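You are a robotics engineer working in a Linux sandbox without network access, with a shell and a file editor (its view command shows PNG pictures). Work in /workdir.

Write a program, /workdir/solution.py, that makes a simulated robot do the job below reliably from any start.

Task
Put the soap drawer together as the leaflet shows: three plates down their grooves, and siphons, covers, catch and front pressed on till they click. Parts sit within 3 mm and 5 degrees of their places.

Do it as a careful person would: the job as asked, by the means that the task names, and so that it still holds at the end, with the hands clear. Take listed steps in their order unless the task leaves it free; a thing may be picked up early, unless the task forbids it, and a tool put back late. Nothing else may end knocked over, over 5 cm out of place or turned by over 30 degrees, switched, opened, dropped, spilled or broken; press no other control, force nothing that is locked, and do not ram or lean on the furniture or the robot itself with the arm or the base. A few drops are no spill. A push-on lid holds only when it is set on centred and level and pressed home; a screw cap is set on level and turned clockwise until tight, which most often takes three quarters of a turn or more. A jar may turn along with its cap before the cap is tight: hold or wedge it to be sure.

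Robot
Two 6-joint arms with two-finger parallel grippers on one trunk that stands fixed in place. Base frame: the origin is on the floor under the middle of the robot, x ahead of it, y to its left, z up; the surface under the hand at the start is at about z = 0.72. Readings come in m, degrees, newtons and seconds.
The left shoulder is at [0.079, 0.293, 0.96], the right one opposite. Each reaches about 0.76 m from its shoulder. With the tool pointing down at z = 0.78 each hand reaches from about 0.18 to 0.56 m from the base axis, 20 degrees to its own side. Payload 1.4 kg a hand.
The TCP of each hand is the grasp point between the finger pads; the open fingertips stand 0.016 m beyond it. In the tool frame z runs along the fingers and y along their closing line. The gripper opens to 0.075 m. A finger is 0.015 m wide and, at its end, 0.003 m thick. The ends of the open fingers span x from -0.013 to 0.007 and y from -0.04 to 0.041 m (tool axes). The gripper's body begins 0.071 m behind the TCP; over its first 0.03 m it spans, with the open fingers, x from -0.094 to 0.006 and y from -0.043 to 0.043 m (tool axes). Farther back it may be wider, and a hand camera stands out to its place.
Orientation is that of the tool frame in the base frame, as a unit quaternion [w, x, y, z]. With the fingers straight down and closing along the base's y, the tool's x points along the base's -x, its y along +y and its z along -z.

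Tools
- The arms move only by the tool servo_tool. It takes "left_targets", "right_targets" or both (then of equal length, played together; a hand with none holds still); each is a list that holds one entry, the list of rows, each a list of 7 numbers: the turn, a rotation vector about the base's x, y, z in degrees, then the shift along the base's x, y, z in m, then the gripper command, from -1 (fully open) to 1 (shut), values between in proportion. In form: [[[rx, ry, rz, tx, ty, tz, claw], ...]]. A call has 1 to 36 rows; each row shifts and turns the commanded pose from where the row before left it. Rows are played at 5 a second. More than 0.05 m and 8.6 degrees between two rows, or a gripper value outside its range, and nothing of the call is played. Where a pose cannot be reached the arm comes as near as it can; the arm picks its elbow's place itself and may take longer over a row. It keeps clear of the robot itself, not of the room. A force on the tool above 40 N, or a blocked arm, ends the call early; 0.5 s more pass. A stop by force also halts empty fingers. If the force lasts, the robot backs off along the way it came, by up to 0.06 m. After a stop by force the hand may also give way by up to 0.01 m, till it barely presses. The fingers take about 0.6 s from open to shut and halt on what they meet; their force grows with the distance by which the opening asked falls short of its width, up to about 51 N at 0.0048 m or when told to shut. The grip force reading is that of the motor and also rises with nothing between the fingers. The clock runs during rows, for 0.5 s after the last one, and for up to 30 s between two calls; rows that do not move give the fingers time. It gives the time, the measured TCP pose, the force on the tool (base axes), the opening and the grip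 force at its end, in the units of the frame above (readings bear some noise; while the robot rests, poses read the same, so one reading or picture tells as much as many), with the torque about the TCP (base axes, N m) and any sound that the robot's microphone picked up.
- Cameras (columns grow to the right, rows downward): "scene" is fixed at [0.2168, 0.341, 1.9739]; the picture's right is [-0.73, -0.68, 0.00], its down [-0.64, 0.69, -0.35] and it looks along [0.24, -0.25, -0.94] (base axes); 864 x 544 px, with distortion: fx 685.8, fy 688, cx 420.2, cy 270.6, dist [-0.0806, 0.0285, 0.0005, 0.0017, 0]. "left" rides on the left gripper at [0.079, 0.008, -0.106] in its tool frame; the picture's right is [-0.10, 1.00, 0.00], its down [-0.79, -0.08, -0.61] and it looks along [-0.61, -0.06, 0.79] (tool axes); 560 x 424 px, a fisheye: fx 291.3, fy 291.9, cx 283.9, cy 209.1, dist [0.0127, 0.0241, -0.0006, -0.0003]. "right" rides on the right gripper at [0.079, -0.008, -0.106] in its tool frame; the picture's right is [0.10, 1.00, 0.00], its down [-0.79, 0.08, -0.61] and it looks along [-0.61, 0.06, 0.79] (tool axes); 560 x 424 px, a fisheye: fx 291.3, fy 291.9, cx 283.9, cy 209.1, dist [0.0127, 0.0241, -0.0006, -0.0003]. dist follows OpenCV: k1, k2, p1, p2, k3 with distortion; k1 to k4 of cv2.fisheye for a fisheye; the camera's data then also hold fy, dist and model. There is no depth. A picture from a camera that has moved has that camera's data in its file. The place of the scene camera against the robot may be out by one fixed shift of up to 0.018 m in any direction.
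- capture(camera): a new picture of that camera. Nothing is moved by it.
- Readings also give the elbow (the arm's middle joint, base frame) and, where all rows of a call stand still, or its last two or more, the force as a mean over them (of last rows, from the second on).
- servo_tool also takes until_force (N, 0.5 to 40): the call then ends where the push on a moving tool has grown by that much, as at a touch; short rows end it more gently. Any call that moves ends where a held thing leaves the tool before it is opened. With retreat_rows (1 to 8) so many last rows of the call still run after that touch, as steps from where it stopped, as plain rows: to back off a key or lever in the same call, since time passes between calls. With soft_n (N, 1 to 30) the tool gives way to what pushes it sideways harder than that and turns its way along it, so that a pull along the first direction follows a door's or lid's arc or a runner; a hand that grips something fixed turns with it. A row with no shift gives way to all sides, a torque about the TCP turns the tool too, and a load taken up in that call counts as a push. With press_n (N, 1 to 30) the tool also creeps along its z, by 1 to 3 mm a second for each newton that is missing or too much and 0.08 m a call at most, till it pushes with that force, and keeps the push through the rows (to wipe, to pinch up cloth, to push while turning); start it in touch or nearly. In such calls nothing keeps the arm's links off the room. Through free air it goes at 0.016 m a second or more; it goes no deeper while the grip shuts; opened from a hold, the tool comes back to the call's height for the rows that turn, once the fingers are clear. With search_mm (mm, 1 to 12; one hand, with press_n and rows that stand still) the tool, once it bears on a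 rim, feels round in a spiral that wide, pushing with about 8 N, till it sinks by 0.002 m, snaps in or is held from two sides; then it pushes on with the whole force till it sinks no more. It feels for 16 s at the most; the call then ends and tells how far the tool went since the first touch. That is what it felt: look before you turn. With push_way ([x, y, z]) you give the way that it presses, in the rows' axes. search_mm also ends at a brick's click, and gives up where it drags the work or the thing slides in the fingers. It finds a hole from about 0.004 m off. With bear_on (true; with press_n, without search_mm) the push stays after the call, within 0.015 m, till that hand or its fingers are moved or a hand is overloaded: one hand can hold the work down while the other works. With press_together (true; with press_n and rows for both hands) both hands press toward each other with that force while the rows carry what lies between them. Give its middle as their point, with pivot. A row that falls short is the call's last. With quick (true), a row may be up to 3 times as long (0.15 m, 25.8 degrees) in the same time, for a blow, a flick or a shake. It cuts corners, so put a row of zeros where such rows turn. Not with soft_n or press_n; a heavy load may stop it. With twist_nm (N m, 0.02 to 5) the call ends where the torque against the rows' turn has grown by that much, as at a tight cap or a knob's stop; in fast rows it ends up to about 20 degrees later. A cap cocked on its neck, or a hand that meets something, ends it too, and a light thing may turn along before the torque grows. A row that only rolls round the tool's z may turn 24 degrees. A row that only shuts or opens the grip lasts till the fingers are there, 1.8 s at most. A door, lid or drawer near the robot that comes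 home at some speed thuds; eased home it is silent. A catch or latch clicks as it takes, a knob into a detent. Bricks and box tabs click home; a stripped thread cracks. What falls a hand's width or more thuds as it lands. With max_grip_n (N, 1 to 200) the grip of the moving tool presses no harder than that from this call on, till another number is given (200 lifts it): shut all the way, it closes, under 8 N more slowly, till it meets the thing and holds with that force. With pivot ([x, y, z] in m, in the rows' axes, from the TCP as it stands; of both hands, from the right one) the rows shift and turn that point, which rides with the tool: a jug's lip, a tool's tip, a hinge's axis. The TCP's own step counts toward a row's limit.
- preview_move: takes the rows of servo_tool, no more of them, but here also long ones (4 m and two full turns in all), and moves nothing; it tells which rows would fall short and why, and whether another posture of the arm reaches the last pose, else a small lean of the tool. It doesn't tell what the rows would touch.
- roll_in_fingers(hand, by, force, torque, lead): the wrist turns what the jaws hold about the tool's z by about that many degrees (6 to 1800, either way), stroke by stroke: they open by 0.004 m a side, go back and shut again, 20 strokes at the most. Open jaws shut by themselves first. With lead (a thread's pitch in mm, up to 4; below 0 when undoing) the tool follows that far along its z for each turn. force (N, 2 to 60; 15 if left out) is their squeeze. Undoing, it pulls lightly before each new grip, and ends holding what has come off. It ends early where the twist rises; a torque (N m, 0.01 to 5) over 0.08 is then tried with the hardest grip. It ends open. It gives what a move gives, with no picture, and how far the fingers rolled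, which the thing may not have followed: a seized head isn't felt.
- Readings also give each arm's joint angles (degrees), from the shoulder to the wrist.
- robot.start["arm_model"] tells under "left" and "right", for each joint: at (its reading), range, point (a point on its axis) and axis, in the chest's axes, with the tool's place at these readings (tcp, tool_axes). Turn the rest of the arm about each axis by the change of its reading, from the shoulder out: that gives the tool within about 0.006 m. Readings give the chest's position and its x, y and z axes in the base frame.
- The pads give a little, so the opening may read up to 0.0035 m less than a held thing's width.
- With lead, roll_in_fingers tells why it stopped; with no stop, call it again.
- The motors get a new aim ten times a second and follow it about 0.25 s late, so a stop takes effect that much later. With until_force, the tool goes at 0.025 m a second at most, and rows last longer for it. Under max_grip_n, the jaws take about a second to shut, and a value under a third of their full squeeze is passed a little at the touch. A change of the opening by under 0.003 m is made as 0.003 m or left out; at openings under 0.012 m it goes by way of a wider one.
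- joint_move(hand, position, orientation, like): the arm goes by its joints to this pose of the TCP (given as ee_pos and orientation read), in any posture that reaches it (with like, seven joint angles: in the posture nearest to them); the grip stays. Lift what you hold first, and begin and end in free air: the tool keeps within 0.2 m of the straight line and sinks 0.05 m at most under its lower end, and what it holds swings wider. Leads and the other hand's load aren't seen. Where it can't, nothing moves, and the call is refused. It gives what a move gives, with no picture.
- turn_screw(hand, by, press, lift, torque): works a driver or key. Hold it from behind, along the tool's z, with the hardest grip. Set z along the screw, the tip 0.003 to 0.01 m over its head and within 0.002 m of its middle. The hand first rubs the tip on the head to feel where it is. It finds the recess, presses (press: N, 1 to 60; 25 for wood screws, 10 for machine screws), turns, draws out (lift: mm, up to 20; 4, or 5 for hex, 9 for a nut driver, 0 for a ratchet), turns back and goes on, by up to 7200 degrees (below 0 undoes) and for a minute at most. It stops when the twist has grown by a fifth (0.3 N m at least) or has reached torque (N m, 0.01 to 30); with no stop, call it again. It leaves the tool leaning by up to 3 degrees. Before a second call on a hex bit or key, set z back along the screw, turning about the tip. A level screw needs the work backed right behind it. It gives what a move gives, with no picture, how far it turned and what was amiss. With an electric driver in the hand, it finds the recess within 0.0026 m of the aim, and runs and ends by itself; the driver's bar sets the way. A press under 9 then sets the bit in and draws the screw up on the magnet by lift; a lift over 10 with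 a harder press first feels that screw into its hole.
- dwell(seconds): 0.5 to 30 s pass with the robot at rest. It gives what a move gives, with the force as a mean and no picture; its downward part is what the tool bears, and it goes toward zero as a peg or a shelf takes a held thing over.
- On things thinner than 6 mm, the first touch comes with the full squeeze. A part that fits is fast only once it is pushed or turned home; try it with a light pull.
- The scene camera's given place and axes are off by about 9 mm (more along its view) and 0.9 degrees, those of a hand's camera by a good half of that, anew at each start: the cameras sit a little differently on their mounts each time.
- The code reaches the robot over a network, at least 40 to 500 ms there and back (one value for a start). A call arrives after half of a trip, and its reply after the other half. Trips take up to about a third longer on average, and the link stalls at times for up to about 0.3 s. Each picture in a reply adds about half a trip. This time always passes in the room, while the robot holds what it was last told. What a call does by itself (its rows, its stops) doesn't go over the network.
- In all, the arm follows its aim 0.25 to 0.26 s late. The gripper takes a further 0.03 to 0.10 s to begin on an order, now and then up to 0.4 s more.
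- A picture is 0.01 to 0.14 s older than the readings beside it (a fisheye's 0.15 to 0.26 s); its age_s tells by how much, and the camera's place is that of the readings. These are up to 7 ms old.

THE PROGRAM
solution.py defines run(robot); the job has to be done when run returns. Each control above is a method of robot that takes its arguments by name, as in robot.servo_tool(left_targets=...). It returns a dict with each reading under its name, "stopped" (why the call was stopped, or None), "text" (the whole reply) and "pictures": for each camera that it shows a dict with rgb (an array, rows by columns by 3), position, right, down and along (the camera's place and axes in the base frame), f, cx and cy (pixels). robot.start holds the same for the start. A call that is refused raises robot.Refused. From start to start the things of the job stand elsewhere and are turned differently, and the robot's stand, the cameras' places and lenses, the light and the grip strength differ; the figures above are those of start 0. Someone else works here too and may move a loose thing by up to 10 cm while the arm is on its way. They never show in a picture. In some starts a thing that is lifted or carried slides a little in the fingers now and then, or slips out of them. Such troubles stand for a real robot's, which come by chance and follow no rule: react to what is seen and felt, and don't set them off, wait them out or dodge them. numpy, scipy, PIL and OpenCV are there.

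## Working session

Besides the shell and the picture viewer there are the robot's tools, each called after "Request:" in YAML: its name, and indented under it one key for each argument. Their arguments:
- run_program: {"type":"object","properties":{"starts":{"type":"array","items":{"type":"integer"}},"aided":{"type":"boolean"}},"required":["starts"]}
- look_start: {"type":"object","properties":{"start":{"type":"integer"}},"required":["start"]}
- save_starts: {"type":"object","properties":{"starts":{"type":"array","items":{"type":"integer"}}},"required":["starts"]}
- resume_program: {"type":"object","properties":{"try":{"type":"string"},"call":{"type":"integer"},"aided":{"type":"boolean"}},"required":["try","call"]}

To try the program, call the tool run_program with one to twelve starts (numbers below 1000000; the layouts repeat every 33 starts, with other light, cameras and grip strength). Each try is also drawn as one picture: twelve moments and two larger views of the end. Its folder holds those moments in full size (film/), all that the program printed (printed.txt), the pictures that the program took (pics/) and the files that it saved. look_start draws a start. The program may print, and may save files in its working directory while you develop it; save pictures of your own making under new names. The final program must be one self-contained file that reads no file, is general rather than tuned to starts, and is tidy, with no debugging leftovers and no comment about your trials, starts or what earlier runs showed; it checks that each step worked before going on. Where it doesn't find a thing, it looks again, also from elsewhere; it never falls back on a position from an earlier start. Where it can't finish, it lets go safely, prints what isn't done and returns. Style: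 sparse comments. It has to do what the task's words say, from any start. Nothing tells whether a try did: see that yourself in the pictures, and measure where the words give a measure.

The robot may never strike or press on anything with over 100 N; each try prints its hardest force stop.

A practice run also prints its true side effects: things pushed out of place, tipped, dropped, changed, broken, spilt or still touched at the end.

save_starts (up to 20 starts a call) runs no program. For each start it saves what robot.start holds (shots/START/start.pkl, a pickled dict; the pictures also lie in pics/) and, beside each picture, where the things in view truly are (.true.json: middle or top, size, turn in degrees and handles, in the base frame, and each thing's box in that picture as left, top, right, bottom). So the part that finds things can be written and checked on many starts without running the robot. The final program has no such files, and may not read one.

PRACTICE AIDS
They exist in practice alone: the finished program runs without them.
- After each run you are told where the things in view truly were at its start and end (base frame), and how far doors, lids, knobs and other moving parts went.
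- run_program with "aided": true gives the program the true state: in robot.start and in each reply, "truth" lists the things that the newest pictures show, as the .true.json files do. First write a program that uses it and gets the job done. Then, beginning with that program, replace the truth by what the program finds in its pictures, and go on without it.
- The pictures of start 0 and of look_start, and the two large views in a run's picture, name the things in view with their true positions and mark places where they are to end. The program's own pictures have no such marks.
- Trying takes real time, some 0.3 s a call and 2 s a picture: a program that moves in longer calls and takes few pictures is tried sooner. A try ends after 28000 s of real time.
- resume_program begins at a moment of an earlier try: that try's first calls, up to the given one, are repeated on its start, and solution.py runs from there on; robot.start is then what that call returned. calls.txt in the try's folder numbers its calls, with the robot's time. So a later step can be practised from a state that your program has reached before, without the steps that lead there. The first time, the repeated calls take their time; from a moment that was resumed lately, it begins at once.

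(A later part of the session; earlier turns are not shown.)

```bash
cd /workdir; sed -n 960,1235p solution.py
```

```text
    middle = view.on_level([green @ pixels[plain] / (green.sum() + 1)], BOARD_TOP)[0]
    mean, cov = np.r_[0, 0, 0, (eye - middle)[:2]], doubt([4, 4, 20], 80)[:5, :5]
    random = np.random.default_rng(0)
    for _ in range(15):
        draws = random.multivariate_normal(mean, cov, 500)
        turned = rays @ exp_rot(draws[:, :3])
        hits = draws[:, None, 3:] - height * turned[..., :2] / np.minimum(turned[..., 2:], -1e-3)
        inside = (np.abs(hits) < BOARD.high[:2]).all(-1)
        best = np.argsort(inside @ (0.08 - green))[:40]
        mean, cov = draws[best].mean(0), 1.5 * np.cov(draws[best].T)
    enclosed = green[inside[best[0]]]
    if enclosed.sum() < max(0.8 * green.sum(), 0.25 * len(enclosed), 50) or np.hypot(*mean[:2]) > np.radians(12):
        raise Trouble('the work board is not in sight')
    return pose(exp_rot(mean[:3]), eye) @ pose(p=-np.r_[mean[3:], height])


class Bench:
    """What is known of the things on the table, and the looking that keeps it true."""

    def __init__(self, link):
        self.link, self.arms, self.parts = link, link.arms, make_parts()
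        self.board, self.drawer = Body('board', BOARD, 'green'), make_drawer()
        self.racks = [Body('rack', RACK, 'wood', pose(p=(x / 1000, y / 1000, 0)), self.board) for x, y in RACKS]
        self.fixtures = [Body('peg', PEG, 'wood', pose(p=(x / 1000, y / 1000, 0)), self.board) for x, y in PEGS] + self.racks
        self.slab = Body('board', SLAB, None, np.eye(4), self.board)
        self.surroundings = [Body('surroundings', shape, None, np.eye(4), self.board) for shape in (LEAFLET, LAUNDRY)]
        self.stand = [Body('stand', shape, None, np.eye(4)) for shape in STAND]

    def things(self):
        return [body for body in [self.drawer, *self.parts] if body.local is not None]

    def borne_by(self, frame):
        return [body for body in [self.drawer, *self.parts] if frame in body.chain()]

    def held(self, arm):
        return next((thing for thing in self.things() if thing.parent is arm), None)

    def level(self, point):
        return BOARD_TOP if self.slab.distance(np.array([[*point[:2], BOARD_TOP]]))[0] < 0.003 else TABLE

    def find_board(self):
        """Places the board so that both cameras stand over it as their pictures show."""
        for arm in self.arms:
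            arm.gain = white_balance(self.link.picture(arm.name))
        views = [arm.view() for arm in self.arms]
        boards = [self.contest(self.board, [self.board], [view], [board_round_green(view)], doubt(1.5, 8))[1] for view in views]
        read = np.array([view.T[:3, 3] for view in views])
        seen = np.array([apply(inv(T), eye) for T, eye in zip(boards, read)])
        R = rot(EZ, np.angle(complex(*(read[0] - read[1])[:2]) / complex(*(seen[0] - seen[1])[:2]), deg=True))
        origins = read - seen @ R.T
        if np.linalg.norm(origins[0] - origins[1]) > 0.1:
            raise Trouble('the hands see the work board in different places')
        self.board.local = pose(R, (*origins.mean(0)[:2], BOARD_TOP))
        for arm, view, T in zip(self.arms, views, boards):
            arm.expect()
            fit([arm], [view], [self.board, *self.fixtures], [5, 3, 2], guesses={arm: self.board.T @ inv(T) @ arm.T})
            arm.learn()

    def spots(self, view, body):
        """Where a view has patches of a body's colour that nothing else explains, the likeliest first."""
        mask = likeness(view.rgb, body.colour) > 0.5
        mask[0, 0] = True
        pixels, eye = np.argwhere(mask)[:, ::-1], view.T[:3, 3]
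        points = view.on_level(pixels, BOARD_TOP + 0.012)
        keep = (points[:, 0] > 0.17) & (np.abs(points[:, 1]) < 0.65) & (apply(inv(self.board.T), points)[:, 0] < 0.18)
        keep &= self.slab.distance(points) < 0.25
        for other in [*self.surroundings, *self.stand, *view.robot, *self.things()]:
            if alike(other, body):
                keep[keep] = np.isinf(other.hit(eye, points[keep] - eye))
        mask[mask] = keep
        _, _, stats, middles = cv2.connectedComponentsWithStats(cv2.morphologyEx(np.uint8(mask), cv2.MORPH_OPEN, np.ones((3, 3))))
        points = view.on_level(np.nan_to_num(middles), BOARD_TOP + 0.012)
        points = eye + (points - eye) * np.min([thing.hit(eye, points - eye) for thing in self.things()], 0, initial=1)[..., None]
        size = stats[:, 4] * (np.linalg.norm(points - eye, axis=1) / view.focal[0] / body.shape.radius) ** 2
        return [points[k] for k in np.argsort(np.abs(np.log(size + 1e-9))) if k and 0.08 < size[k] < 6][:3]

    def outlined(self, shape, rests, level, patches):
        """A few different poses in which a shape's outline encloses most of its colour."""
        ranked, poses, axes = [], [], slice(2, 3) if shape is SIPHON else slice(0, 3)
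        for R in (R for rest in rests for R in rot(EZ, np.arange(0, 360, 12)) @ rest):
            scores, rays = zip(*(patch.best(R) for patch in patches))
            across = [max(s, 1) * (np.eye(3) - np.outer(r, r)) for s, r in zip(scores, rays)]
            across.append((1 if rests is LEANS else 30) * np.outer(EZ, EZ))
            through = [patch.T[:3, 3] for patch in patches] + [EZ * (level - ((shape.corners - shape.middle) @ R[2]).min())]
            middle = np.linalg.solve(sum(across), sum(A @ p for A, p in zip(across, through)))
            ranked.append((sum(scores), pose(R, middle - R @ shape.middle)))
        for _, T in sorted(ranked, key=lambda r: -r[0]):
            if len(poses) < 8 and all((T * kept)[:3, axes].sum(0).min() < 0.8 for kept in poses):
                poses.append(T)
        return poses

    def search(self, body, rests, point, views, guesses=()):
        """The pose near a point that best explains the views, or None."""
        others = [other for other in self.things() + self.fixtures if other is not body]
        patches = [Patch(view, body, point, others) for view in views]
        span = max(view.focal[0] * body.shape.radius / patch.range for view, patch in zip(views, patches))
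        rough = doubt([5, 5, 10], 6) if len(views) > 1 else doubt([0.5, 0.5, 10], [6, 6, 0.5])

        def judge(T, cov=doubt(2, 2)):
            trial = Body(body.name, body.shape, body.colour, T)
            trial.cov = cov
            share, due = match(fit([trial], views, [trial], np.geomspace(max(3, span / 8), 2, 5), others))
            score, most = np.sum([patch.score(trial.T) for patch in patches], 0)
            sunk = -self.slab.distance(apply(trial.T, body.shape.corners)).min()
            odds = np.interp(sunk, [0.003, 0.005, 0.012], [1, 0.7, 0.4]) * np.interp(body.kind.lean(trial.T), [8, 16], [1, 0.85])
            merit = odds * max(score, most / 2) * (1 + share) ** 2
            coloured = score > max(0.4 * most, 30) and share > (0.5 if rests is LEANS else 0.3)
            return Find(merit, share, trial.T) if coloured or share > 0.6 and due > 100 else None

        poses = self.outlined(body.shape, rests, self.level(point), patches)
        found = likeliest([*map(judge, guesses), *(judge(T, rough) for T in poses)])
        return found and likeliest([found, *(judge(found.T @ twin) for twin in body.kind.twins)])

    def rim_places(self, view, yaws):
        """Poses of the drawer at which its rims lie best on the thin bright lines of a view."""
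        cell, half, found = 0.002, 64, []
        x, y = np.meshgrid(np.arange(0.05, 0.85, cell), np.arange(-0.45, 0.45, cell))
        rims = [piece for piece in DRAWER.pieces if piece[:, 2].max() == RIM]
        for level in (TABLE, BOARD_TOP):
            pixels = view.project(np.stack([x, y, np.full_like(x, level + RIM)], -1))
            white = np.log(sample(view.rgb.min(2), pixels) + 20)
            lines = np.minimum(cv2.morphologyEx(white, cv2.MORPH_TOPHAT, np.ones((5, 5))), 0.2) * view.inside(pixels)
            lines = cv2.GaussianBlur(lines, (0, 0), 0.8) - cv2.GaussianBlur(lines, (0, 0), 3)
            for R in rot(EZ, yaws):
                template = np.zeros((2 * half + 1,) * 2, np.float32)
                for rim in rims:
                    cv2.fillConvexPoly(template, cv2.convexHull(np.int32(16 * (rim @ R[:2].T / cell + half))), 1, shift=4)
                _, score, _, (i, j) = cv2.minMaxLoc(cv2.matchTemplate(lines, template / template.sum(), cv2.TM_CCORR))
                found.append((score, pose(R, (x[0, i + half], y[j + half, 0], level))))
        return [T for _, T in sorted(found, key=lambda f: -f[0]) if T[2, 3] == self.level(T[:3, 3])]

    def contest(self, frame, bodies, views, starts, cov, tries=1):
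        """Fits a frame from guesses round each of these poses, and gives the best share of matched edges with its pose."""
        kept, others, found = (frame.local, frame.cov), self.things() + self.fixtures, []
        twists = np.random.default_rng(0).multivariate_normal(np.zeros(6), cov, tries) * np.linspace(0, 1.5, tries)[:, None]
        for start, twist in itertools.product(starts, twists):
            frame.local, frame.cov = start, cov
            share, due = match(fit([frame], views, bodies, [14, 9, 5, 3, 2], others, {frame: nudged(start, twist)}))
            found.append((share * (due > 25), frame.local))
        frame.local, frame.cov = kept
        return max(found, key=lambda f: f[0])

    def locate(self, body, views):
        """Looks for a body all over these views."""
        if body is self.drawer:
            places = [T for view in views for T in self.rim_places(view, np.arange(0, 360, 3))[:4]]
            places += [body.local] * (body.local is not None)
            share, T = self.contest(body, self.borne_by(body), views, places, doubt([0.3, 0.3, 2], [3, 3, 0.3]))
            found = Find(share, share, T) if share > 0.65 else None
        else:
            found = likeliest(self.search(body, [], apply(T, PLATE.middle), views, [T]) for T in self.rack_places(body))
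            for rests, view in itertools.product((body.kind.rests, LEANS), views):
                found = found or likeliest(self.search(body, rests, point, views) for point in self.spots(view, body))
        if found:
            body.parent, body.local, body.cov, body.astray = None, found.T, doubt(2, 2), False
        return bool(found)

    def rack_places(self, body):
        return [rack.T for rack in self.racks if body.kind.shape is PLATE]

    def look(self, *arms, at=None):
        """Takes the hands' pictures and brings the hands and what they show into agreement with them."""
        self.link.call('dwell', seconds=0.5)
        views = [arm.view() for arm in arms]
        for thing in self.things():
            if thing.parent in arms:
                thing.loosen(*(([0.5, 1, 0.5], [0.3, 0.2, 0.6]) if thing.parent.touched else (0.3, 0.2)), PADS)
            elif thing.parent is None and thing is self.drawer and any(arm.touched for arm in arms):
                thing.loosen([0, 0, 2], [3, 3, 0], thing.middle)
            elif thing.parent is None and np.trace(thing.cov[3:, 3:]) < 0.002 ** 2:
                thing.loosen([0, 0, 0.4], [0.7, 0.7, 0], thing.middle)
        for arm in arms:
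            arm.expect()
        groups = self.settle(arms, views, at)
        for arm, view in zip(arms, views):
            arm.learn()
            view.attach(None)
            view.robot = [body.frozen() for body in view.robot]
        return views, groups

    def settle(self, arms, views, at=None):
        things = [thing for thing in self.things() if thing.chain()[-1] not in set(self.arms) - set(arms)]
        anchors = [self.board, *self.fixtures] + [thing for thing in things if thing.chain()[-1] not in arms]
        priors = {frame: (frame.local, frame.cov) for frame in [*arms, *things]}

        def restore(frames):
            for frame in frames:
                frame.local, frame.cov = priors[frame]

        def fit_all(reaches):
            guesses = {frame: frame.local for frame in priors}
            restore(priors)
            return fit(list(priors), views, [self.board, *self.fixtures, *things], reaches + [5, 3, 2], guesses=guesses)

        for arm, view in zip(arms, views):
            if np.trace(arm.cov[:3, :3]) > np.radians(4) ** 2:
                self.first_sight(arm, view, anchors)
        groups = fit_all([12, 8])
        if any([self.resight(arm, view, anchors, groups) for arm, view in zip(arms, views)]):
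            groups = fit_all([])
        for thing in things:
            for remedy in (self.refit, self.reverse) * (thing in (self.drawer, at)):
                if remedy(thing, views, groups):
                    priors[thing] = thing.local, doubt(0.5, 1)
                    groups = fit_all([])
        for thing in things:
            share, due = match(groups, self.witnesses(thing, groups))
            thing.astray = share < 0.25 if due > 25 else thing.astray
        restore(thing for thing in things if thing.astray)
        return groups

    def witnesses(self, thing, groups):
        """A thing that is mostly hidden is judged together with what it bears."""
        return [thing] if match(groups, [thing]).due > 80 else self.borne_by(thing)

    def first_sight(self, arm, view, anchors):
        """Finds a hand that may be some centimetres and degrees from where it is read."""
        read, starts = arm.T, []
        for shift in 0.03 * np.array([0 * EX, EX, -EX, EY, -EY]):
            arm.local = shifted(read, shift)
            starts.append(best_turn(view, [body for body in anchors if body in (self.board, self.drawer)]) @ inv(view.local))
        share, T = self.contest(arm, anchors, [view], starts, doubt(4, 25))
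        arm.local = T if share > 0.5 else read
        if arm.local is read:
            raise Trouble(f"the {arm.name} hand's picture doesn't show what it should")

    def resight(self, arm, view, anchors, groups):
        """Tries other poses for a hand whose picture matches poorly, and tells whether one was better."""
        groups = [e for e in groups if e.view is view and e.body in anchors]
        whole, drawer = match(groups), match(groups, [self.drawer])
        if (whole.due < 150 or whole.share > 0.45) and (drawer.due < 150 or drawer.share > 0.72):
            return False
        share, T = self.contest(arm, anchors, [view], [arm.T], doubt(1, 3), 6)
        if share > max(whole.share + 0.06, 0.55):
            arm.local = T
        return arm.local is T

    def reverse(self, part, views, groups):
        """Turns a held part's pose round if it matches better that way, and tells whether it does."""
        before = match(groups, [part])
        if before.due < 80 or before.share > 0.75 or part.parent not in self.arms or part.clicked or not part.kind.twins:
            return False
        share, turned = self.contest(part, [part], views, part.local @ part.kind.twins, doubt(2, 2))
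        if share > max(0.6, 0.08 + self.contest(part, [part], views, [part.local, *(turned @ part.kind.twins)], doubt(2, 2))[0]):
            part.local = turned
        return part.local is turned

    def refit(self, thing, views, groups):
        """Looks for a thing that matches poorly nearby, and tells whether it was found."""
        bodies = self.witnesses(thing, groups)
        before = match(groups, bodies)
        if before.due <= 25 or before.share > (0.6 if thing is self.drawer else 0.5):
            return False
        starts, spread = [thing.local], Frame(thing.local)
        spread.cov = doubt(1, 0.5)
        if thing.parent in self.arms:
            spread.loosen([3, 15, 3], [4, 0, 4], PADS)
        else:
            spread.loosen(*((5, 4) if thing.parent else ([0, 0, 8], [8, 8, 0])), apply(thing.local, thing.shape.middle))
        if thing.parent is None and thing is self.drawer:
            starts += self.rim_places(views[0], heading(thing.T) + np.arange(-15, 16, 3))[:1]
        elif thing.parent is None:
            eye, ray = views[0].T[:3, 3], Patch(views[0], thing, thing.middle, self.things()).best(thing.T[:3, :3])[1]
            starts.append(shifted(thing.T, eye + ray * (thing.middle[2] - eye[2]) / ray[2] - thing.middle))
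        share, local = self.contest(thing, bodies, views, starts, spread.cov, 12 // len(starts))
        if share > max(0.6, before.share + (0.15 if thing is self.drawer else 0.3)):
            thing.local = local
        return thing.local is local


BACK = pose(p=(0, 0, -0.035))
HALF_BACK = pose(p=(0, 0, -0.014))
Step = namedtuple('Step', 'arm grasp place')


def clearance(points, room, obstacles, floor=TABLE):
```

```bash
cd /workdir; sed -n 1235,1525p solution.py
```

```text
def clearance(points, room, obstacles, floor=TABLE):
    """For each set of points, the least distance to the obstacles beyond the room that each point needs."""
    flat = points.reshape(-1, 3)
    least = np.minimum(flat[:, 2] - floor, 0.09)
    for body in obstacles:
        corners = apply(body.T, body.shape.corners)
        near = np.flatnonzero(flat[:, 2] < corners[:, 2].max() + least)
        for k in (1, 0):
            near = near[(flat[near, k] > corners[:, k].min() - least[near]) & (flat[near, k] < corners[:, k].max() + least[near])]
        if len(near):
            least[near] = np.minimum(least[near], body.distance(flat[near]))
    return (least.reshape(points.shape[:-1]) - room).min(-1)


def cheapest(cost, most):
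    return np.argsort(cost)[:min(most, np.isfinite(cost).sum())]


def strain(room):
    return np.where(room > 2, 14 / (np.maximum(room, 2) + 1), np.inf)


def tightness(clear):
    return np.where(clear > 0, 0.002 / (np.maximum(clear, 0) + 0.0012), np.inf)


class Planner:
    """Chooses grasps, hand-overs, viewpoints and ways through free air."""

    def __init__(self, bench):
        self.bench = bench
        self.random = np.random.default_rng(0)

    def obstacles(self, without=None):
        bench = self.bench
        standing = [thing for thing in bench.things() if not {without, *bench.arms} & set(thing.chain())]
        return standing + bench.stand + [bench.slab, *bench.surroundings, *bench.fixtures] * (bench.board.local is not None)

    def rival(self, arm):
        return arm.other.bodies() + self.bench.borne_by(arm.other) + [Body('berth', BERTH, None, arm.other.T)]

    def free(self, arm, tools, obstacles, loaded=True, floor=TABLE):
        """The clearance of the hand, its load and the forearm at each of these poses."""
        points, room = arm.points(arm.width)
        for thing in self.bench.borne_by(arm) * loaded:
            some = thing.shape.points[::len(thing.shape.points) // 120 + 1]
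            points, room = np.vstack([points, apply(inv(arm.T) @ thing.T, some)]), np.r_[room, np.full(len(some), 0.002)]
        return np.minimum(clearance(apply(tools, points), room, obstacles, floor),
                          clearance(arm.forearm(tools), 0.045, obstacles))

    def way(self, arm, goal):
        """Waypoints to a pose that keep clear of everything, or None."""
        start, obstacles = arm.T, self.obstacles() + self.rival(arm)
        options = [[]]
        for rise in (0.04, 0.09, 0.15):
            first, last = (shifted(T, EZ * rise - EX * rise * (T[0, 3] > 0.45) / 2) for T in (start, goal))
            options += [[first], [last], [first, last]]
        middle = (arm.solve(start)[0] + arm.solve(goal)[0]) / 2
        for spread in np.linspace(5, 30, 40):
            via = arm.kin.forward(middle + self.random.normal(0, spread, 6))
            if via[0, 3] > 0.22:
                options += [[via], [shifted(start, EZ * 0.04), via, shifted(goal, EZ * 0.04)]]
        ends = self.free(arm, np.array([start, goal]), obstacles)
        best, best_margin = None, -0.012
        for option in options:
            stops = np.array([start, *option, goal])
            q, room, _ = arm.solve(stops)
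            if room[1:-1].min(initial=1) <= 0:
                continue
            tools = arm.kin.forward(np.vstack([np.linspace(a, b, int(np.abs(b - a).max() / 2) + 4) for a, b in zip(q, q[1:])]))
            tools = goal @ inv(tools[-1]) @ tools
            if self.bench.drawer.parent is arm:
                upright = (tools @ self.bench.drawer.local)[:, 2, 2]
                if upright.min() < min(0.94, upright[0] - 0.02):
                    continue
            distance, angle = gap(tools[1:], tools[:-1])
            gone = np.r_[0, np.cumsum(distance + angle / 1000)]
            wanted = np.minimum(0.02, np.minimum(ends[0] + 0.25 * gone, ends[1] + 0.25 * (gone[-1] - gone)) - 0.002)
            clear = self.free(arm, tools, obstacles)
            detour = np.linalg.norm(np.diff(q, axis=0), axis=1).sum() - np.linalg.norm(q[-1] - q[0])
            margin = (clear - wanted).min(initial=0) - np.interp(detour, [40, 100], [0, 0.01])
            if margin > best_margin and clear.min() > min(0.004, ends.min() - 0.002):
                best, best_margin = stops[1:], margin
                if margin == 0:
                    break
        return best

    def vantages(self, arm, points, distance, across=None, lowest=0, avoid=()):
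        """Poses from which the hand's camera sees these points, if it can at right angles to another line of sight."""
        uniform, count, target = self.random.uniform, 20000, points.mean(0)
        R = rot(EZ, uniform(-180, 180, count)) @ rot(EY, uniform(0, 80, count)) @ rot(EZ, uniform(-180, 180, count)) @ DOWN
        sights = unit(np.c_[uniform(-0.65, 0.65, count), uniform(-0.5, -0.2, count), np.ones(count)])
        ways, ranges = np.einsum('nij,nj->ni', R @ arm.camera[:3, :3], sights), distance * uniform(1, 2, count)
        tools = pose(R, target - ways * ranges[:, None] - R @ arm.camera[:3, 3])
        q, room, _ = arm.solve(tools)
        cost = (2 * ranges / distance + strain(room - 3) + np.abs(q - arm.solve(arm.T)[0]).max(1) / 120
                + 3 * np.abs(ways[:, 2] + 0.72) + np.abs(sights[:, 0]))
        cost[(tools[:, 0, 3] < 0.2) | (tools[:, 2, 3] < lowest)] = np.inf
        if across is not None:
            cost += 3 * (unit(ways[:, :2]) @ unit(across[:2])) ** 2
        index = []
        for some in np.array_split(cheapest(cost, count), 20):
            if len(some) and len(index) < 80:
                apart = self.free(arm, tools[some], [*self.rival(arm), *avoid])
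                cost[some] += 60 * np.maximum(0, 0.035 - apart)
                index += list(some[(apart > 0.012) & (self.free(arm, tools[some], self.obstacles()) > 0.02)])[:80]
        blocking = self.obstacles() + arm.other.bodies() + [body for body in avoid if body.shape is not BERTH]
        for k in index:
            eye = apply(tools[k], arm.camera[:3, 3])
            bodies = [body for body in blocking if body.distance(points).max() > 0.002] + arm.hand(Frame(tools[k]), arm.width)
            cost[k] += 8 * np.any([body.hit(eye, points - eye) < 0.98 for body in bodies], 0).mean()
        return tools[index][cheapest(cost[index], 4)]

    def rate(self, arm, part, place, grasps, rise, spare=TAKING, slack=0.0, care=1.0):
        """For each grasp of a part at a place, its cost and the best of the part's equal poses there."""
        places = place @ part.kind.spins
        tools = places[:, None] @ grasps.pose
        play = np.min([arm.solve(T)[1] for T in (tools, shifted(tools, EZ * rise), tools @ BACK)], 0)
        cost = strain(play + 2000 * slack * (part.parent is arm))
        obstacles, opening = self.obstacles(part), opening_for(grasps.width, spare)
        for move, width in ((np.eye(4), opening), (np.eye(4), grasps.width), (HALF_BACK, opening), (BACK, opening)):
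            spin, index = np.nonzero(np.isfinite(cost))
            if len(index):
                points, room = arm.points(width[index])
                clear = clearance(apply(tools[spin, index] @ move, points), care * (room - slack), obstacles)
                cost[spin, index] += tightness(clear) / 2
        middle, index = apply(place, part.shape.middle), np.isfinite(cost)
        sights = apply(tools[index], arm.camera[:3, 3]) - middle
        cost[index] += np.any([body.hit(middle, sights) < 1 for body in obstacles], 0) + np.maximum(0, 1 - 2 * unit(sights)[:, 2])
        shown = np.abs(unit(sights) @ place[:3, :3]) @ unit(1 / (part.shape.high - part.shape.low))
        cost[index] += 8 * np.maximum(0, 0.6 - shown)
        return cost, tools, places

    def picks(self, arm, part):
        grasps = part.kind.grasps
        costs, _, places = zip(*(self.rate(arm, part, part.T, grasps, 0.03, *margins)
                                 for margins in ((TAKING,), (LEAVING, 0.0015), (LEAVING, 0.0025, 0.25))))
        cost = np.min([cost + 5 * k for k, cost in enumerate(costs)], 0)
        return cost.min(0) + grasps.cost, places[0][cost.argmin(0)]

    def opening(self, arm, part, grasp):
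        """How far the fingers can open round a part."""
        openings = opening_for(grasp.width, np.linspace(TAKING, LEAVING, 5))
        points, room = arm.points(openings)
        clear = clearance(apply(part.T @ grasp.pose, points), room, self.obstacles(part))
        return openings[np.minimum(clear, 0.001).argmax()]

    def lean(self, arm, tools):
        """The sine of the angle by which the wrist stands beside the fingertips."""
        return np.linalg.norm(unit(arm.solve(tools)[2][..., 2, :] - tools[..., :3, 3])[..., :2], axis=-1)

    def insertions(self, arm, part, grasps, slack=0.0, pressing=False):
        """For each grasp, the cost of seating a part with it, or of setting it on for another grasp to press."""
        costs, spots = [], []
        for height in {0, 0 if pressing else part.kind.engaged}:
            place = shifted(self.bench.drawer.T @ part.seat, EZ * height)
            rise = 0 if pressing else part.kind.travel + 0.02 - height
            cost, tools, places = self.rate(arm, part, place, grasps, rise, LEAVING, slack)
            costs.append(cost + (12 if pressing else 4) * self.lean(arm, tools) ** 2 + (height > 0))
            spots.append(places)
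        cost = np.vstack(costs)
        return cost.min(0) + 3 * grasps.cost, np.vstack(spots)[cost.argmin(0)]

    def workplaces(self):
        """Places for the drawer on the table before the board, where both hands reach it upright, the best first."""
        bench, uniform = self.bench, self.random.uniform
        edge = apply(bench.board.T, SLAB.corners)[:, 0].min()
        x, y, yaw = edge - uniform(0.09, 0.135, 400), uniform(-0.1, 0.15, 400), uniform(70, 110, 400)
        places = pose(rot(EZ, yaw), np.c_[x, y, np.full(400, TABLE)])
        outline = np.vstack([DRAWER.points[::12], apply(bench.parts[-1].seat, FRONT.points[::12])])
        clear = clearance(apply(places, outline), 0.01, self.obstacles(bench.drawer), floor=0)
        cost = 10 * (np.abs(x - 0.32) + np.abs(y)) + np.abs(yaw - 90) / 100 + 2 * tightness(clear)
        return places[np.argsort(cost)[:min(5, np.isfinite(cost).sum())]]

    def parking(self, part):
        """A place on the board where a held part can be put down as it is gripped, or else as low as the hand allows."""
        arm, count, uniform = part.parent, 1500, self.random.uniform
        for rests in (part.kind.rests, LEANS):
            R = rot(EZ, uniform(0, 360, count)) @ self.random.choice(rests, count)
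            heights = -(R[:, 2] @ (part.shape.corners - part.shape.middle).T).min(1)
            middles = apply(self.bench.board.T, np.c_[uniform(-0.1, 0, count), uniform(-0.25, 0.25, count), heights])
            places = pose(R, middles - R @ part.shape.middle)
            tools = shifted(places, EZ * 0.008) @ inv(part.local)
            cost = strain(arm.solve(shifted(tools, EZ * 0.03))[1]) + tightness(self.free(arm, tools, self.obstacles()))
            if np.isfinite(cost.min()):
                return places[(cost + 200 * heights).argmin()]
        raise Trouble(f'there is no room to put the {part.name} down')

    def removal(self, thing, places):
        """The steps that pick a thing up and put it down at the first of these places that allows it."""
        picks = {arm: self.picks(arm, thing)[0] for arm in self.bench.arms}
        for place in places:
            costs = {arm: cost + self.rate(arm, thing, place, thing.kind.grasps, 0.04)[0][0] for arm, cost in picks.items()}
            arm = min(costs, key=lambda arm: costs[arm].min())
            if np.isfinite(costs[arm].min()):
                return [Step(arm, thing.kind.grasp(costs[arm].argmin()), T) for T in (thing.T, place)]
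        raise Trouble(f'no way was found to move the {thing.name}')

    def apart(self, giver, given, taken):
        """The clearance between the hands for one grasp of the giver and many of the taker."""
        taker, clear = giver.other, []
        there, letting, taking = np.eye(4), opening_for(given.width), opening_for(taken.width)
        for given_move, given_width, taken_move, taken_width in (
                (there, given.width, HALF_BACK, taking), (there, given.width, there, taking),
                (there, given.width, there, taken.width),
                (there, letting, there, taken.width), (HALF_BACK, letting, there, taken.width)):
            points, room = taker.points(taken_width)
            hand = giver.hand(Frame(given.pose @ given_move), given_width) + [Body('berth', BERTH, None, given.pose @ given_move)]
            clear.append(clearance(apply(taken.pose @ taken_move, points), 1.5 * room, hand, -1))
        return np.min(clear, 0)

    def meeting(self, giver, part, given, taken):
        """Where both hands can hold the part by these grasps, with the cost of that place."""
        count, taker = 6000, giver.other
        R = Rotation.random(count, self.random).as_matrix()
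        middles = self.random.uniform([0.36, -0.15, 0.78], [0.54, 0.15, 0.92], (count, 3))
        places = pose(R, middles - R @ part.shape.middle)
        cost = 8 * (middles[:, 2] - 0.78) + 10 * np.maximum(0, 0.46 - middles[:, 0])
        for arm, grasp in ((giver, given), (taker, taken)):
            for move in (np.eye(4), BACK @ BACK):
                index = np.flatnonzero(np.isfinite(cost))
                cost[index] += strain(arm.solve(places[index] @ grasp.pose @ move)[1] - 4) / 2
        index = cheapest(cost, 200)
        for arm, grasp in ((giver, given), (taker, taken)):
            if len(index):
                index = index[self.free(arm, places[index] @ grasp.pose, self.obstacles(part), loaded=False) > 0.025]
        for k in index:
            clear = clearance(apply(places[k], part.shape.points[::5]), 0.025, self.obstacles(part))
            limbs = taker.limbs(places[k] @ taken.pose)
            if clear > 0 and self.free(giver, places[k] @ given.pose, limbs, loaded=False) > 0.03:
                return cost[k], places[k]
        return np.inf, None

    def onward(self, part, giver, given, ends, relays=0):
        """The cheapest hand-overs from one grasp to the part's seat, as their cost and their steps."""
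        taker, grasps = giver.other, part.kind.grasps
        cost = (grasps.cost + self.random.uniform(0, 1, len(grasps.cost)) if relays else ends[taker][0]).copy()
        cost[grasps.pose[:, :3, 2] @ given.pose[:3, 2] > 0.5] = np.inf
        index = cheapest(cost, 300)
        best = np.inf, []
        if len(index):
            clear = self.apart(giver, given, part.kind.grasp(index))
            cost[index] += 2 * tightness(clear) + 900 * np.maximum(0, 0.006 - clear)
            found = 0
            for k in sorted(index[np.isfinite(cost[index])], key=lambda k: cost[k])[:20]:
                taken = part.kind.grasp(k)
                extra, place = self.meeting(giver, part, given, taken)
                if place is not None:
                    insertion = Step(taker, taken, ends[taker][1][k])
                    rest, steps = self.onward(part, taker, taken, ends) if relays else (0, [insertion])
                    best = min(best, (4 + cost[k] + extra + rest, [Step(taker, taken, place)] + steps), key=lambda b: b[0])
                    found += np.isfinite(rest)
                    if found > 2:
                        break
        return best

    def plan(self, part):
        """Steps that bring a part to its seat: its pick if it lies, any hand-overs, and last the insertion."""
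        ends = {arm: self.insertions(arm, part, part.kind.grasps) for arm in self.bench.arms}
        plans, starts = [], []
        if part.parent:
            arm, grasp = part.parent, Grasp(inv(part.local), part.parent.width, part.grip_cost)
            cost, places = self.insertions(arm, part, Grasp(*(np.array([field]) for field in grasp)), slack=0.002)
            plans.append((cost[0] - 3, [Step(arm, grasp, places[0])]))
            starts.append((0, arm, grasp, []))
        else:
            for arm in self.bench.arms:
                cost, places = self.picks(arm, part)
                k = (cost + ends[arm][0]).argmin()
                plans.append((cost[k] + ends[arm][0][k], [Step(arm, part.kind.grasp(k), P[k]) for P in (places, ends[arm][1])]))
                for _ in range(14):
                    k = cost.argmin()
                    if np.isfinite(cost[k]):
                        grasp = part.kind.grasp(k)
                        starts.append((cost[k], arm, grasp, [Step(arm, grasp, places[k])]))
                        cost[part.kind.like(grasp, 0.008)] = np.inf
        least = min(cost.min() for cost, _ in ends.values())
        for relays in (0, 1):
            for cost, arm, grasp, steps in sorted(starts, key=lambda s: s[0])[:28 - 22 * relays]:
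                if cost + least + 6 * (relays + 1) < min(plan[0] for plan in plans):
                    rest, more = self.onward(part, arm, grasp, ends, relays)
                    plans.append((cost + rest, steps + more))
        # Failing all that, the part is only picked up, so that it can be put down somewhere better.
        plans += [(1000 + cost, steps) for cost, _, _, steps in starts]
        cost, steps = min(plans, key=lambda plan: plan[0])
        return steps if np.isfinite(cost) else []


class Hands:
    """The moves that the job is made of. Each checks itself, and raises Trouble if it didn't work."""
```

```bash
cd /workdir; sed -n 1525,1920p solution.py
```

```text
    def __init__(self, robot):
        self.link = Link(robot, self.hear_click)
        self.bench = Bench(self.link)
        self.planner = Planner(self.bench)
        self.arms, self.parts, self.drawer = self.link.arms, self.bench.parts, self.bench.drawer

    def hear_click(self):
        for part in self.parts:
            part.clicked |= part.parent in self.arms and gap(part.T, self.seat(part))[0] < 0.03

    def go(self, arm, goal):
        """Moves a hand through free air, and tells whether there was a way."""
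        way = self.planner.way(arm, goal)
        if way is not None and not arm.play(arm.route(way)):
            raise Trouble(f'the {arm.name} arm was stopped on its way')
        return way is not None

    def travel(self, arm, goal):
        if not (self.go(arm, goal) or (self.go(arm.other, arm.other.home) and self.go(arm, goal))):
            raise Trouble(f'the {arm.name} hand has no clear way')

    def rest(self, arm):
        if gap(arm.T, arm.home)[0] > 0.05:
            self.travel(arm, arm.home)

    def make_room(self, arm, tools):
        if self.planner.free(arm, np.array(tools), self.planner.rival(arm), floor=0).min() < 0.03:
            self.rest(arm.other)

    def observe(self, arm, points, distance, **wishes):
        for goal in self.planner.vantages(arm, points, distance, **wishes):
            if self.go(arm, goal):
                break

    def two_views(self, arm, points, distance, lowest=0):
        views, across = [], None
        for _ in range(2):
            self.observe(arm, points, distance, across=across, lowest=lowest)
            views += self.bench.look(arm)[0]
            across = points.mean(0) - views[-1].T[:3, 3]
        return views

    def post_lookout(self, arm, part, place, tools):
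        """Sends the free hand to where it sees a part enter its seat, across the working hand's own line of sight."""
        width = opening_for(arm.width, LEAVING)
        ahead = [body for T in tools for body in arm.hand(Frame(T), width) + arm.limbs(T) + [Body('berth', BERTH, None, T)]]
        points = apply(place, part.shape.points[::len(part.shape.points) // 24])
        sight = points.mean(0) - (tools[0] @ arm.camera)[:3, 3]
        arm.other.set_opening(WIDE)
        self.observe(arm.other, points, 0.14 + part.shape.radius, across=sight, avoid=ahead)

    def watch(self, part, *arms):
        if part.parent in self.arms and part.parent.width < 0.4 * part.parent.grip:
            raise Trouble(f'the {part.name} has slipped out')
        expected = part.T
        self.bench.look(*arms, at=part)
        if part.astray or gap(part.T, expected)[1] > 90:
            raise Trouble(f'the {part.name} is not where it should be')

    def approach(self, arm, part, grasp):
        self.make_room(arm, [part.T @ grasp.pose, part.T @ grasp.pose @ BACK])
        arm.set_opening(self.planner.opening(arm, part, grasp))
        self.travel(arm, part.T @ grasp.pose @ BACK)

    def grasp(self, arm, part, grasp, *helpers):
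        """Brings the open fingers round a part by sight and shuts them."""
        planned = part.middle
        for move, near in ((BACK, 0.003), (np.eye(4), 0.0015)):
            for turn in range(4):
                self.watch(part, arm, *helpers)
                if np.linalg.norm(part.middle - planned) > 0.012:
                    raise Trouble(f'the {part.name} has moved')
                distance, angle = gap(arm.T, part.T @ grasp.pose @ move)
                if turn == 3 or (distance < near * (1 + turn / 3) and angle < 2.5):
                    break
                arm.nudge(part.T @ grasp.pose @ move, 0.85)
            if move is BACK:
                arm.nudge(part.T @ grasp.pose, step=0.007)
        miss = twist_between(np.eye(4), inv(arm.T) @ part.T @ grasp.pose)
        arm.set_opening(0)
        if not -0.004 < arm.width - grasp.width < 0.0018 or arm.width < 0.0005:
            part.kind.discourage(grasp)
            part.misses += 1
            part.astray = part.misses % 2 == 0
            arm.set_opening(opening_for(max(arm.width, grasp.width), LEAVING))
            raise Trouble(f'the {arm.name} hand has no hold on the {part.name}')
        part.parent, part.local = arm, nudged(np.eye(4), miss * [0, 1, 0, 1, 0, 1]) @ inv(grasp.pose)
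        part.cov, part.grip_cost, arm.grip = doubt(0.1, 0.1), grasp.cost, arm.width
        part.loosen(1.5, [1, 0.5, 1], PADS)

    def over_drawer(self, part):
        return self.drawer.distance(part.middle[None] * [1, 1, 0] + EZ * (BOARD_TOP + 0.001))[0] < 0.02

    def pick(self, part, step):
        arm, grasp, part.T = step
        self.approach(arm, part, grasp)
        inside = part is not self.drawer and self.over_drawer(part)
        self.grasp(arm, part, grasp)
        arm.nudge(shifted(arm.T, EZ * (0.065 if inside else 0.03)), step=0.007)
        self.watch(part, arm)

    def release(self, part, support, place):
        """Lets go of a part, which should then come to rest at this place."""
        arm, part.parent = part.parent, support
        part.T = place
        arm.set_opening(opening_for(arm.width, LEAVING))
        arm.nudge(arm.T @ BACK, step=0.007)
        arm.touched = True

    def put_down(self, part, place):
        arm = part.parent
        self.make_room(arm, [place @ inv(part.local)])
        self.travel(arm, shifted(place, EZ * 0.025) @ inv(part.local))
        self.bench.look(arm, at=part)
        arm.nudge(shifted(place, EZ * 0.006) @ inv(part.local))
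        arm.lower(0.016)
        self.release(part, None, pose(rot(EZ, heading(part.T @ inv(place))) @ place[:3, :3], (*part.T[:2, 3], place[2, 3])))
        part.cov = doubt([0.05, 0.05, 2], [3, 3, 0.1])
        self.watch(part, arm)

    def hand_over(self, part, step):
        giver, (taker, grasp, place) = part.parent, step
        self.make_room(giver, [place @ inv(part.local)])
        self.travel(giver, place @ inv(part.local))
        self.watch(part, giver)
        taker.set_opening(opening_for(grasp.width))
        if not self.go(taker, part.T @ grasp.pose @ BACK):
            raise Trouble(f'the {taker.name} hand has no clear way to the {part.name}')
        self.grasp(taker, part, grasp, giver)
        giver.set_opening(opening_for(giver.width))
        giver.nudge(giver.T @ BACK @ BACK, step=0.01)
        taker.touched = True
        self.watch(part, taker, giver)

    def seat(self, part, shift=0):
        T = self.drawer.T @ shifted(part.seat, shift)
        return T @ pose(rot(EZ, heading(inv(T) @ part.T))) if part.shape is SIPHON else T

    def offset(self, part, shift=0):
        """How far a part is beside its seat and above it, and by how many degrees it is askew."""
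        if self.drawer.astray:
            raise Trouble('the drawer has moved')
        seat = self.seat(part, shift)
        x, y, z = apply(inv(seat), part.T[:3, 3])
        return np.hypot(x, y), z, gap(seat, part.T)[1]

    def align(self, arm, part, shift):
        unloaded = arm.force[2]
        for turn in range(7):
            self.watch(part, arm, arm.other)
            beside, above, askew = self.offset(part, shift)
            if (beside < 0.0005 + 0.0001 * turn and askew < 1 + 0.2 * turn and above < 0.004) or arm.force[2] > unloaded + 12:
                break
            arm.nudge(self.seat(part, shift) @ inv(part.local), 1 if above > 0.008 else 0.6)

    def sink(self, arm, part, aim, low):
        """Lowers an aligned part, at first by a little, and tells whether it has gone in."""
        travel = part.kind.travel
        for height in sorted({travel - 0.007, max(travel - 0.016, low), low}, reverse=True):
            arm.nudge(self.seat(part, aim + EZ * height) @ inv(part.local))
            arm.touched = True
            self.watch(part, arm, arm.other)
            beside, above, askew = self.offset(part)
            if above > height + 0.004 or beside > 0.0025 or askew > 4:
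                return above < max(travel - 0.012, 0.004) and beside < 0.0025 and askew < 4
        return True

    def insert(self, part, step):
        arm, grasp, place = step
        travel, low = part.kind.travel, place[2, 3] - self.seat(part)[2, 3]
        seated, entry = place @ grasp.pose, shifted(place, EZ * (travel - low))
        hover = shifted(entry @ grasp.pose, EZ * 0.02)
        self.make_room(arm, [seated, hover, seated @ BACK])
        self.travel(arm, hover)
        self.post_lookout(arm, part, blend(entry, place, 0.15), [entry @ grasp.pose, seated @ BACK])
        for attempt in range(6):
            aim = self.planner.random.normal(0, 0.0002 * attempt, 3) * [1, 1, 0]
            self.align(arm, part, aim + EZ * (travel + 0.004))
            aligned = arm.order
            if self.sink(arm, part, aim, low) or part.clicked:
                break
            arm.steer(shifted(aligned, EZ * 0.004), 0.005)
        else:
            part.kind.discourage(grasp)
            part.astray = True
            raise Trouble(f'the {part.name} does not go in')
        if part.snaps and low < 0.001 and self.planner.lean(arm, arm.T) < 0.5:
            self.press(arm, part)
        self.leave(arm, part)

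    def press(self, arm, part):
        """Pushes harder and harder till the part clicks."""
        order = arm.order
        for newtons in range(5, 46, 5):
            if part.clicked or arm.force[2] > 34 or not arm.push(order, -EZ * newtons):
                break
        arm.steer(order, 0.005)

    def leave(self, arm, part):
        if arm.force[2] > 6:
            arm.steer(shifted(arm.order, EZ * min(arm.force[2], 20) / 3000))
        self.release(part, self.drawer, self.seat(part))
        part.cov = doubt(0.5, [0.3, 0.3, 1.5])
        self.bench.look(arm, arm.other, at=part)

    def press_anew(self, part):
        """Takes a part that sits on its seat from above, and presses it home."""
        options = [(*self.planner.insertions(arm, part, part.kind.grasps, pressing=True), arm) for arm in self.arms]
        cost, places, arm = min(options, key=lambda option: option[0].min())
        if np.isinf(cost.min()):
            raise Trouble(f'no hand can press the {part.name}')
        grasp, place = part.kind.grasp(cost.argmin()), places[cost.argmin()]
        part.T = part.T @ inv(self.seat(part)) @ place
        self.approach(arm, part, grasp)
        self.post_lookout(arm, part, place, [place @ grasp.pose])
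        self.grasp(arm, part, grasp, arm.other)
        self.press(arm, part)
        if not part.clicked:
            raise Trouble(f'the {part.name} does not click')
        self.leave(arm, part)


class Job(Hands):
    workplace = None

    def overlook(self, arms):
        """Lifts these hands to where they see the whole board, each time from a little elsewhere."""
        for arm in arms:
            x, y, yaw, pitch = self.planner.random.uniform([0.34, 0.18, 3, 10], [0.38, 0.25, 12, 15])
            arm.set_opening(WIDE)
            self.travel(arm, pose(rot(EZ, -yaw * arm.side) @ rot(EY, -pitch) @ DOWN, (x, y * arm.side, 1.02)))

    def orient(self):
        for arm in self.arms:
            for x, y in ((0.29, 0.28), (0.3, 0.15), (0.28, 0.4)):
                self.travel(arm, pose(rot(EY, 22) @ DOWN, (x, y * arm.side, 0.81)))
                if arm.calibrate():
                    break
        self.overlook(self.arms)
        self.link.call('dwell', seconds=0.5)
        self.bench.find_board()

    def survey(self):
        """Finds everything, and lets each arm learn its errors in a few postures."""
        self.find([self.drawer, *self.parts])
        if self.drawer.local is None:
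            raise Trouble('the drawer is not in sight')
        for arm in self.arms:
            self.observe(arm, apply(self.drawer.T, box(-0.1, 0.1, -0.07, 0.07, 0.05, 0.05)), 0.3, lowest=0.86)
            self.bench.look(arm)
            own_half = apply(self.bench.board.T, box(-0.12, 0.02, 0.02 * arm.side, 0.28 * arm.side, 0.05, 0.05))
            self.two_views(arm, own_half, 0.26, 0.85)
            self.rest(arm)

    def find(self, things):
        """Looks for things that are missing: from high up, and then from close by all round."""
        if not things:
            return
        bench, free = self.bench, [arm for arm in self.arms if not self.bench.held(arm)]
        self.overlook(free)
        for thing in set(things) - {self.drawer}:
            thing.local = None
        views = bench.look(*free)[0]
        things = [thing for thing in things if not bench.locate(thing, views)]
        for arm in free:
            self.rest(arm)
        for arm, (x, y) in itertools.product(free, ((0.32, 0.03), (0.35, 0.3), (0.55, 0.1), (0.55, 0.35))):
            if things:
                views = self.two_views(arm, box(-0.07, 0.07, -0.07, 0.07, 0, 0) + [x, y * arm.side, 0.74], 0.25, 0.84)
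                things = [thing for thing in things if not bench.locate(thing, views)]
                self.rest(arm)

    def inspect(self, part):
        """Settles from close by how a part lies."""
        bench, middle = self.bench, part.middle
        if any(np.less(gap(part.T, T), (0.006, 10)).all() for T in bench.rack_places(part)):
            return
        arm = self.arms[int(middle[1] < 0)]
        self.rest(arm.other)
        arm.set_opening(WIDE)
        points = apply(part.T, part.shape.points[::len(part.shape.points) // 12])
        views = self.two_views(arm, points, 0.12 + part.shape.radius, 0.79)
        guesses = [T for T in (part.T, self.seat(part), *bench.rack_places(part)) if gap(T, part.T)[0] < 0.02]
        found = bench.search(part, part.kind.rests, middle, views, guesses)
        if not found or found.share < 0.75:
            found = likeliest([found, bench.search(part, LEANS, middle, views)])
        part.local, part.cov, part.astray = found and found.T, doubt(0.5, 0.5), False
        if not found or np.linalg.norm(part.middle - middle) > 0.025:
            raise Trouble(f'the {part.name} has left its place')
        if self.seated(part):
            part.attach(self.drawer)

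    def seated(self, part):
        beside, above, askew = self.offset(part)
        return not part.astray and beside < 0.0025 and above < (0.01 if part.snaps else 0.0025) and askew < 4

    def move_drawer(self, places):
        if self.drawer.parent is None:
            pick, put = self.planner.removal(self.drawer, places)
            self.pick(self.drawer, pick)
            places = [put.place]
        self.put_down(self.drawer, places[0])

    def tend_drawer(self):
        """Keeps the drawer where both hands can work on it."""
        if self.workplace is None or self.drawer.parent or np.greater(gap(self.drawer.T, self.workplace), (0.035, 18)).any():
            self.move_drawer(self.planner.workplaces())
            self.workplace = self.drawer.T

    def assemble(self, part):
        if part.clicked:
            return
        self.find([p for p in self.parts if p.parent is None and (p is part if p.local is None else p.astray)])
        if part.local is None:
            raise Trouble(f'the {part.name} is not in sight')
        if part.parent is None:
            if not self.over_drawer(part):
                self.tend_drawer()
            self.inspect(part)
        steps = []
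        for _ in range(6):
            if part.parent is not self.drawer:
                steps = self.planner.plan(part) or steps[1:]
                if not steps:
                    if part.parent:
                        self.put_down(part, self.planner.parking(part))
                    raise Trouble(f'no way was found to bring the {part.name} to its place')
                (self.pick if part.parent is None else self.hand_over if len(steps) > 1 else self.insert)(part, steps[0])
        if part.snaps and not part.clicked and self.seated(part):
            self.press_anew(part)
        if not (part.clicked if part.snaps else self.seated(part)):
            if part.parent is self.drawer:
                part.attach(None)
                part.astray = False
            raise Trouble(f'the {part.name} does not sit right')

    def recover(self):
        """Gets the hands clear and takes stock of what they hold and of the drawer."""
        bench = self.bench
        for arm in self.arms:
            load = bench.held(arm)
            if load and load.clicked:
                self.leave(arm, load)
            elif load and arm.width < 0.4 * arm.grip:
                load.attach(None)
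                load.astray = True
        for arm in sorted(self.arms, key=lambda arm: bench.held(arm) is not None):
            if self.planner.free(arm, arm.T, self.planner.obstacles() + self.planner.rival(arm)) < 0.015:
                arm.steer(arm.aim(shifted(arm.T, EZ * 0.05) if bench.held(arm) else arm.T @ BACK))
        if self.drawer.astray and self.drawer.parent is None:
            self.find([self.drawer])
        for load in filter(None, map(bench.held, self.arms)):
            if load.astray and load is not self.drawer:
                self.put_down(load, self.planner.parking(load))

    def attempt(self, step, *arguments):
        for tries in range(12):
            try:
                if tries:
                    self.recover()
                return step(*arguments)
            except Trouble as trouble:
                last = trouble
        raise last

    def work(self):
        self.attempt(self.orient)
        self.attempt(self.survey)
        home = self.drawer.T
        self.attempt(self.tend_drawer)
        for part in self.parts:
            self.attempt(self.assemble, part)
        self.attempt(self.move_drawer, [pose(rot(EZ, heading(home)), (*home[:2, 3], BOARD_TOP))])

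    def stand_back(self):
        for load in filter(None, map(self.bench.held, self.arms)):
            self.put_down(load, self.planner.parking(load))
        for arm in self.arms:
            self.rest(arm)


def run(robot):
    job = Job(robot)
    for stage in (job.work, lambda: job.attempt(job.stand_back)):
        try:
            stage()
        except Trouble as trouble:
            print(f'Stopped: {trouble}.')
    undone = [part.name for part in job.parts if part.parent is not job.drawer or part.snaps and not part.clicked]
    print('Not done: ' + ', '.join(undone) if undone else 'The soap drawer is put together.')
```

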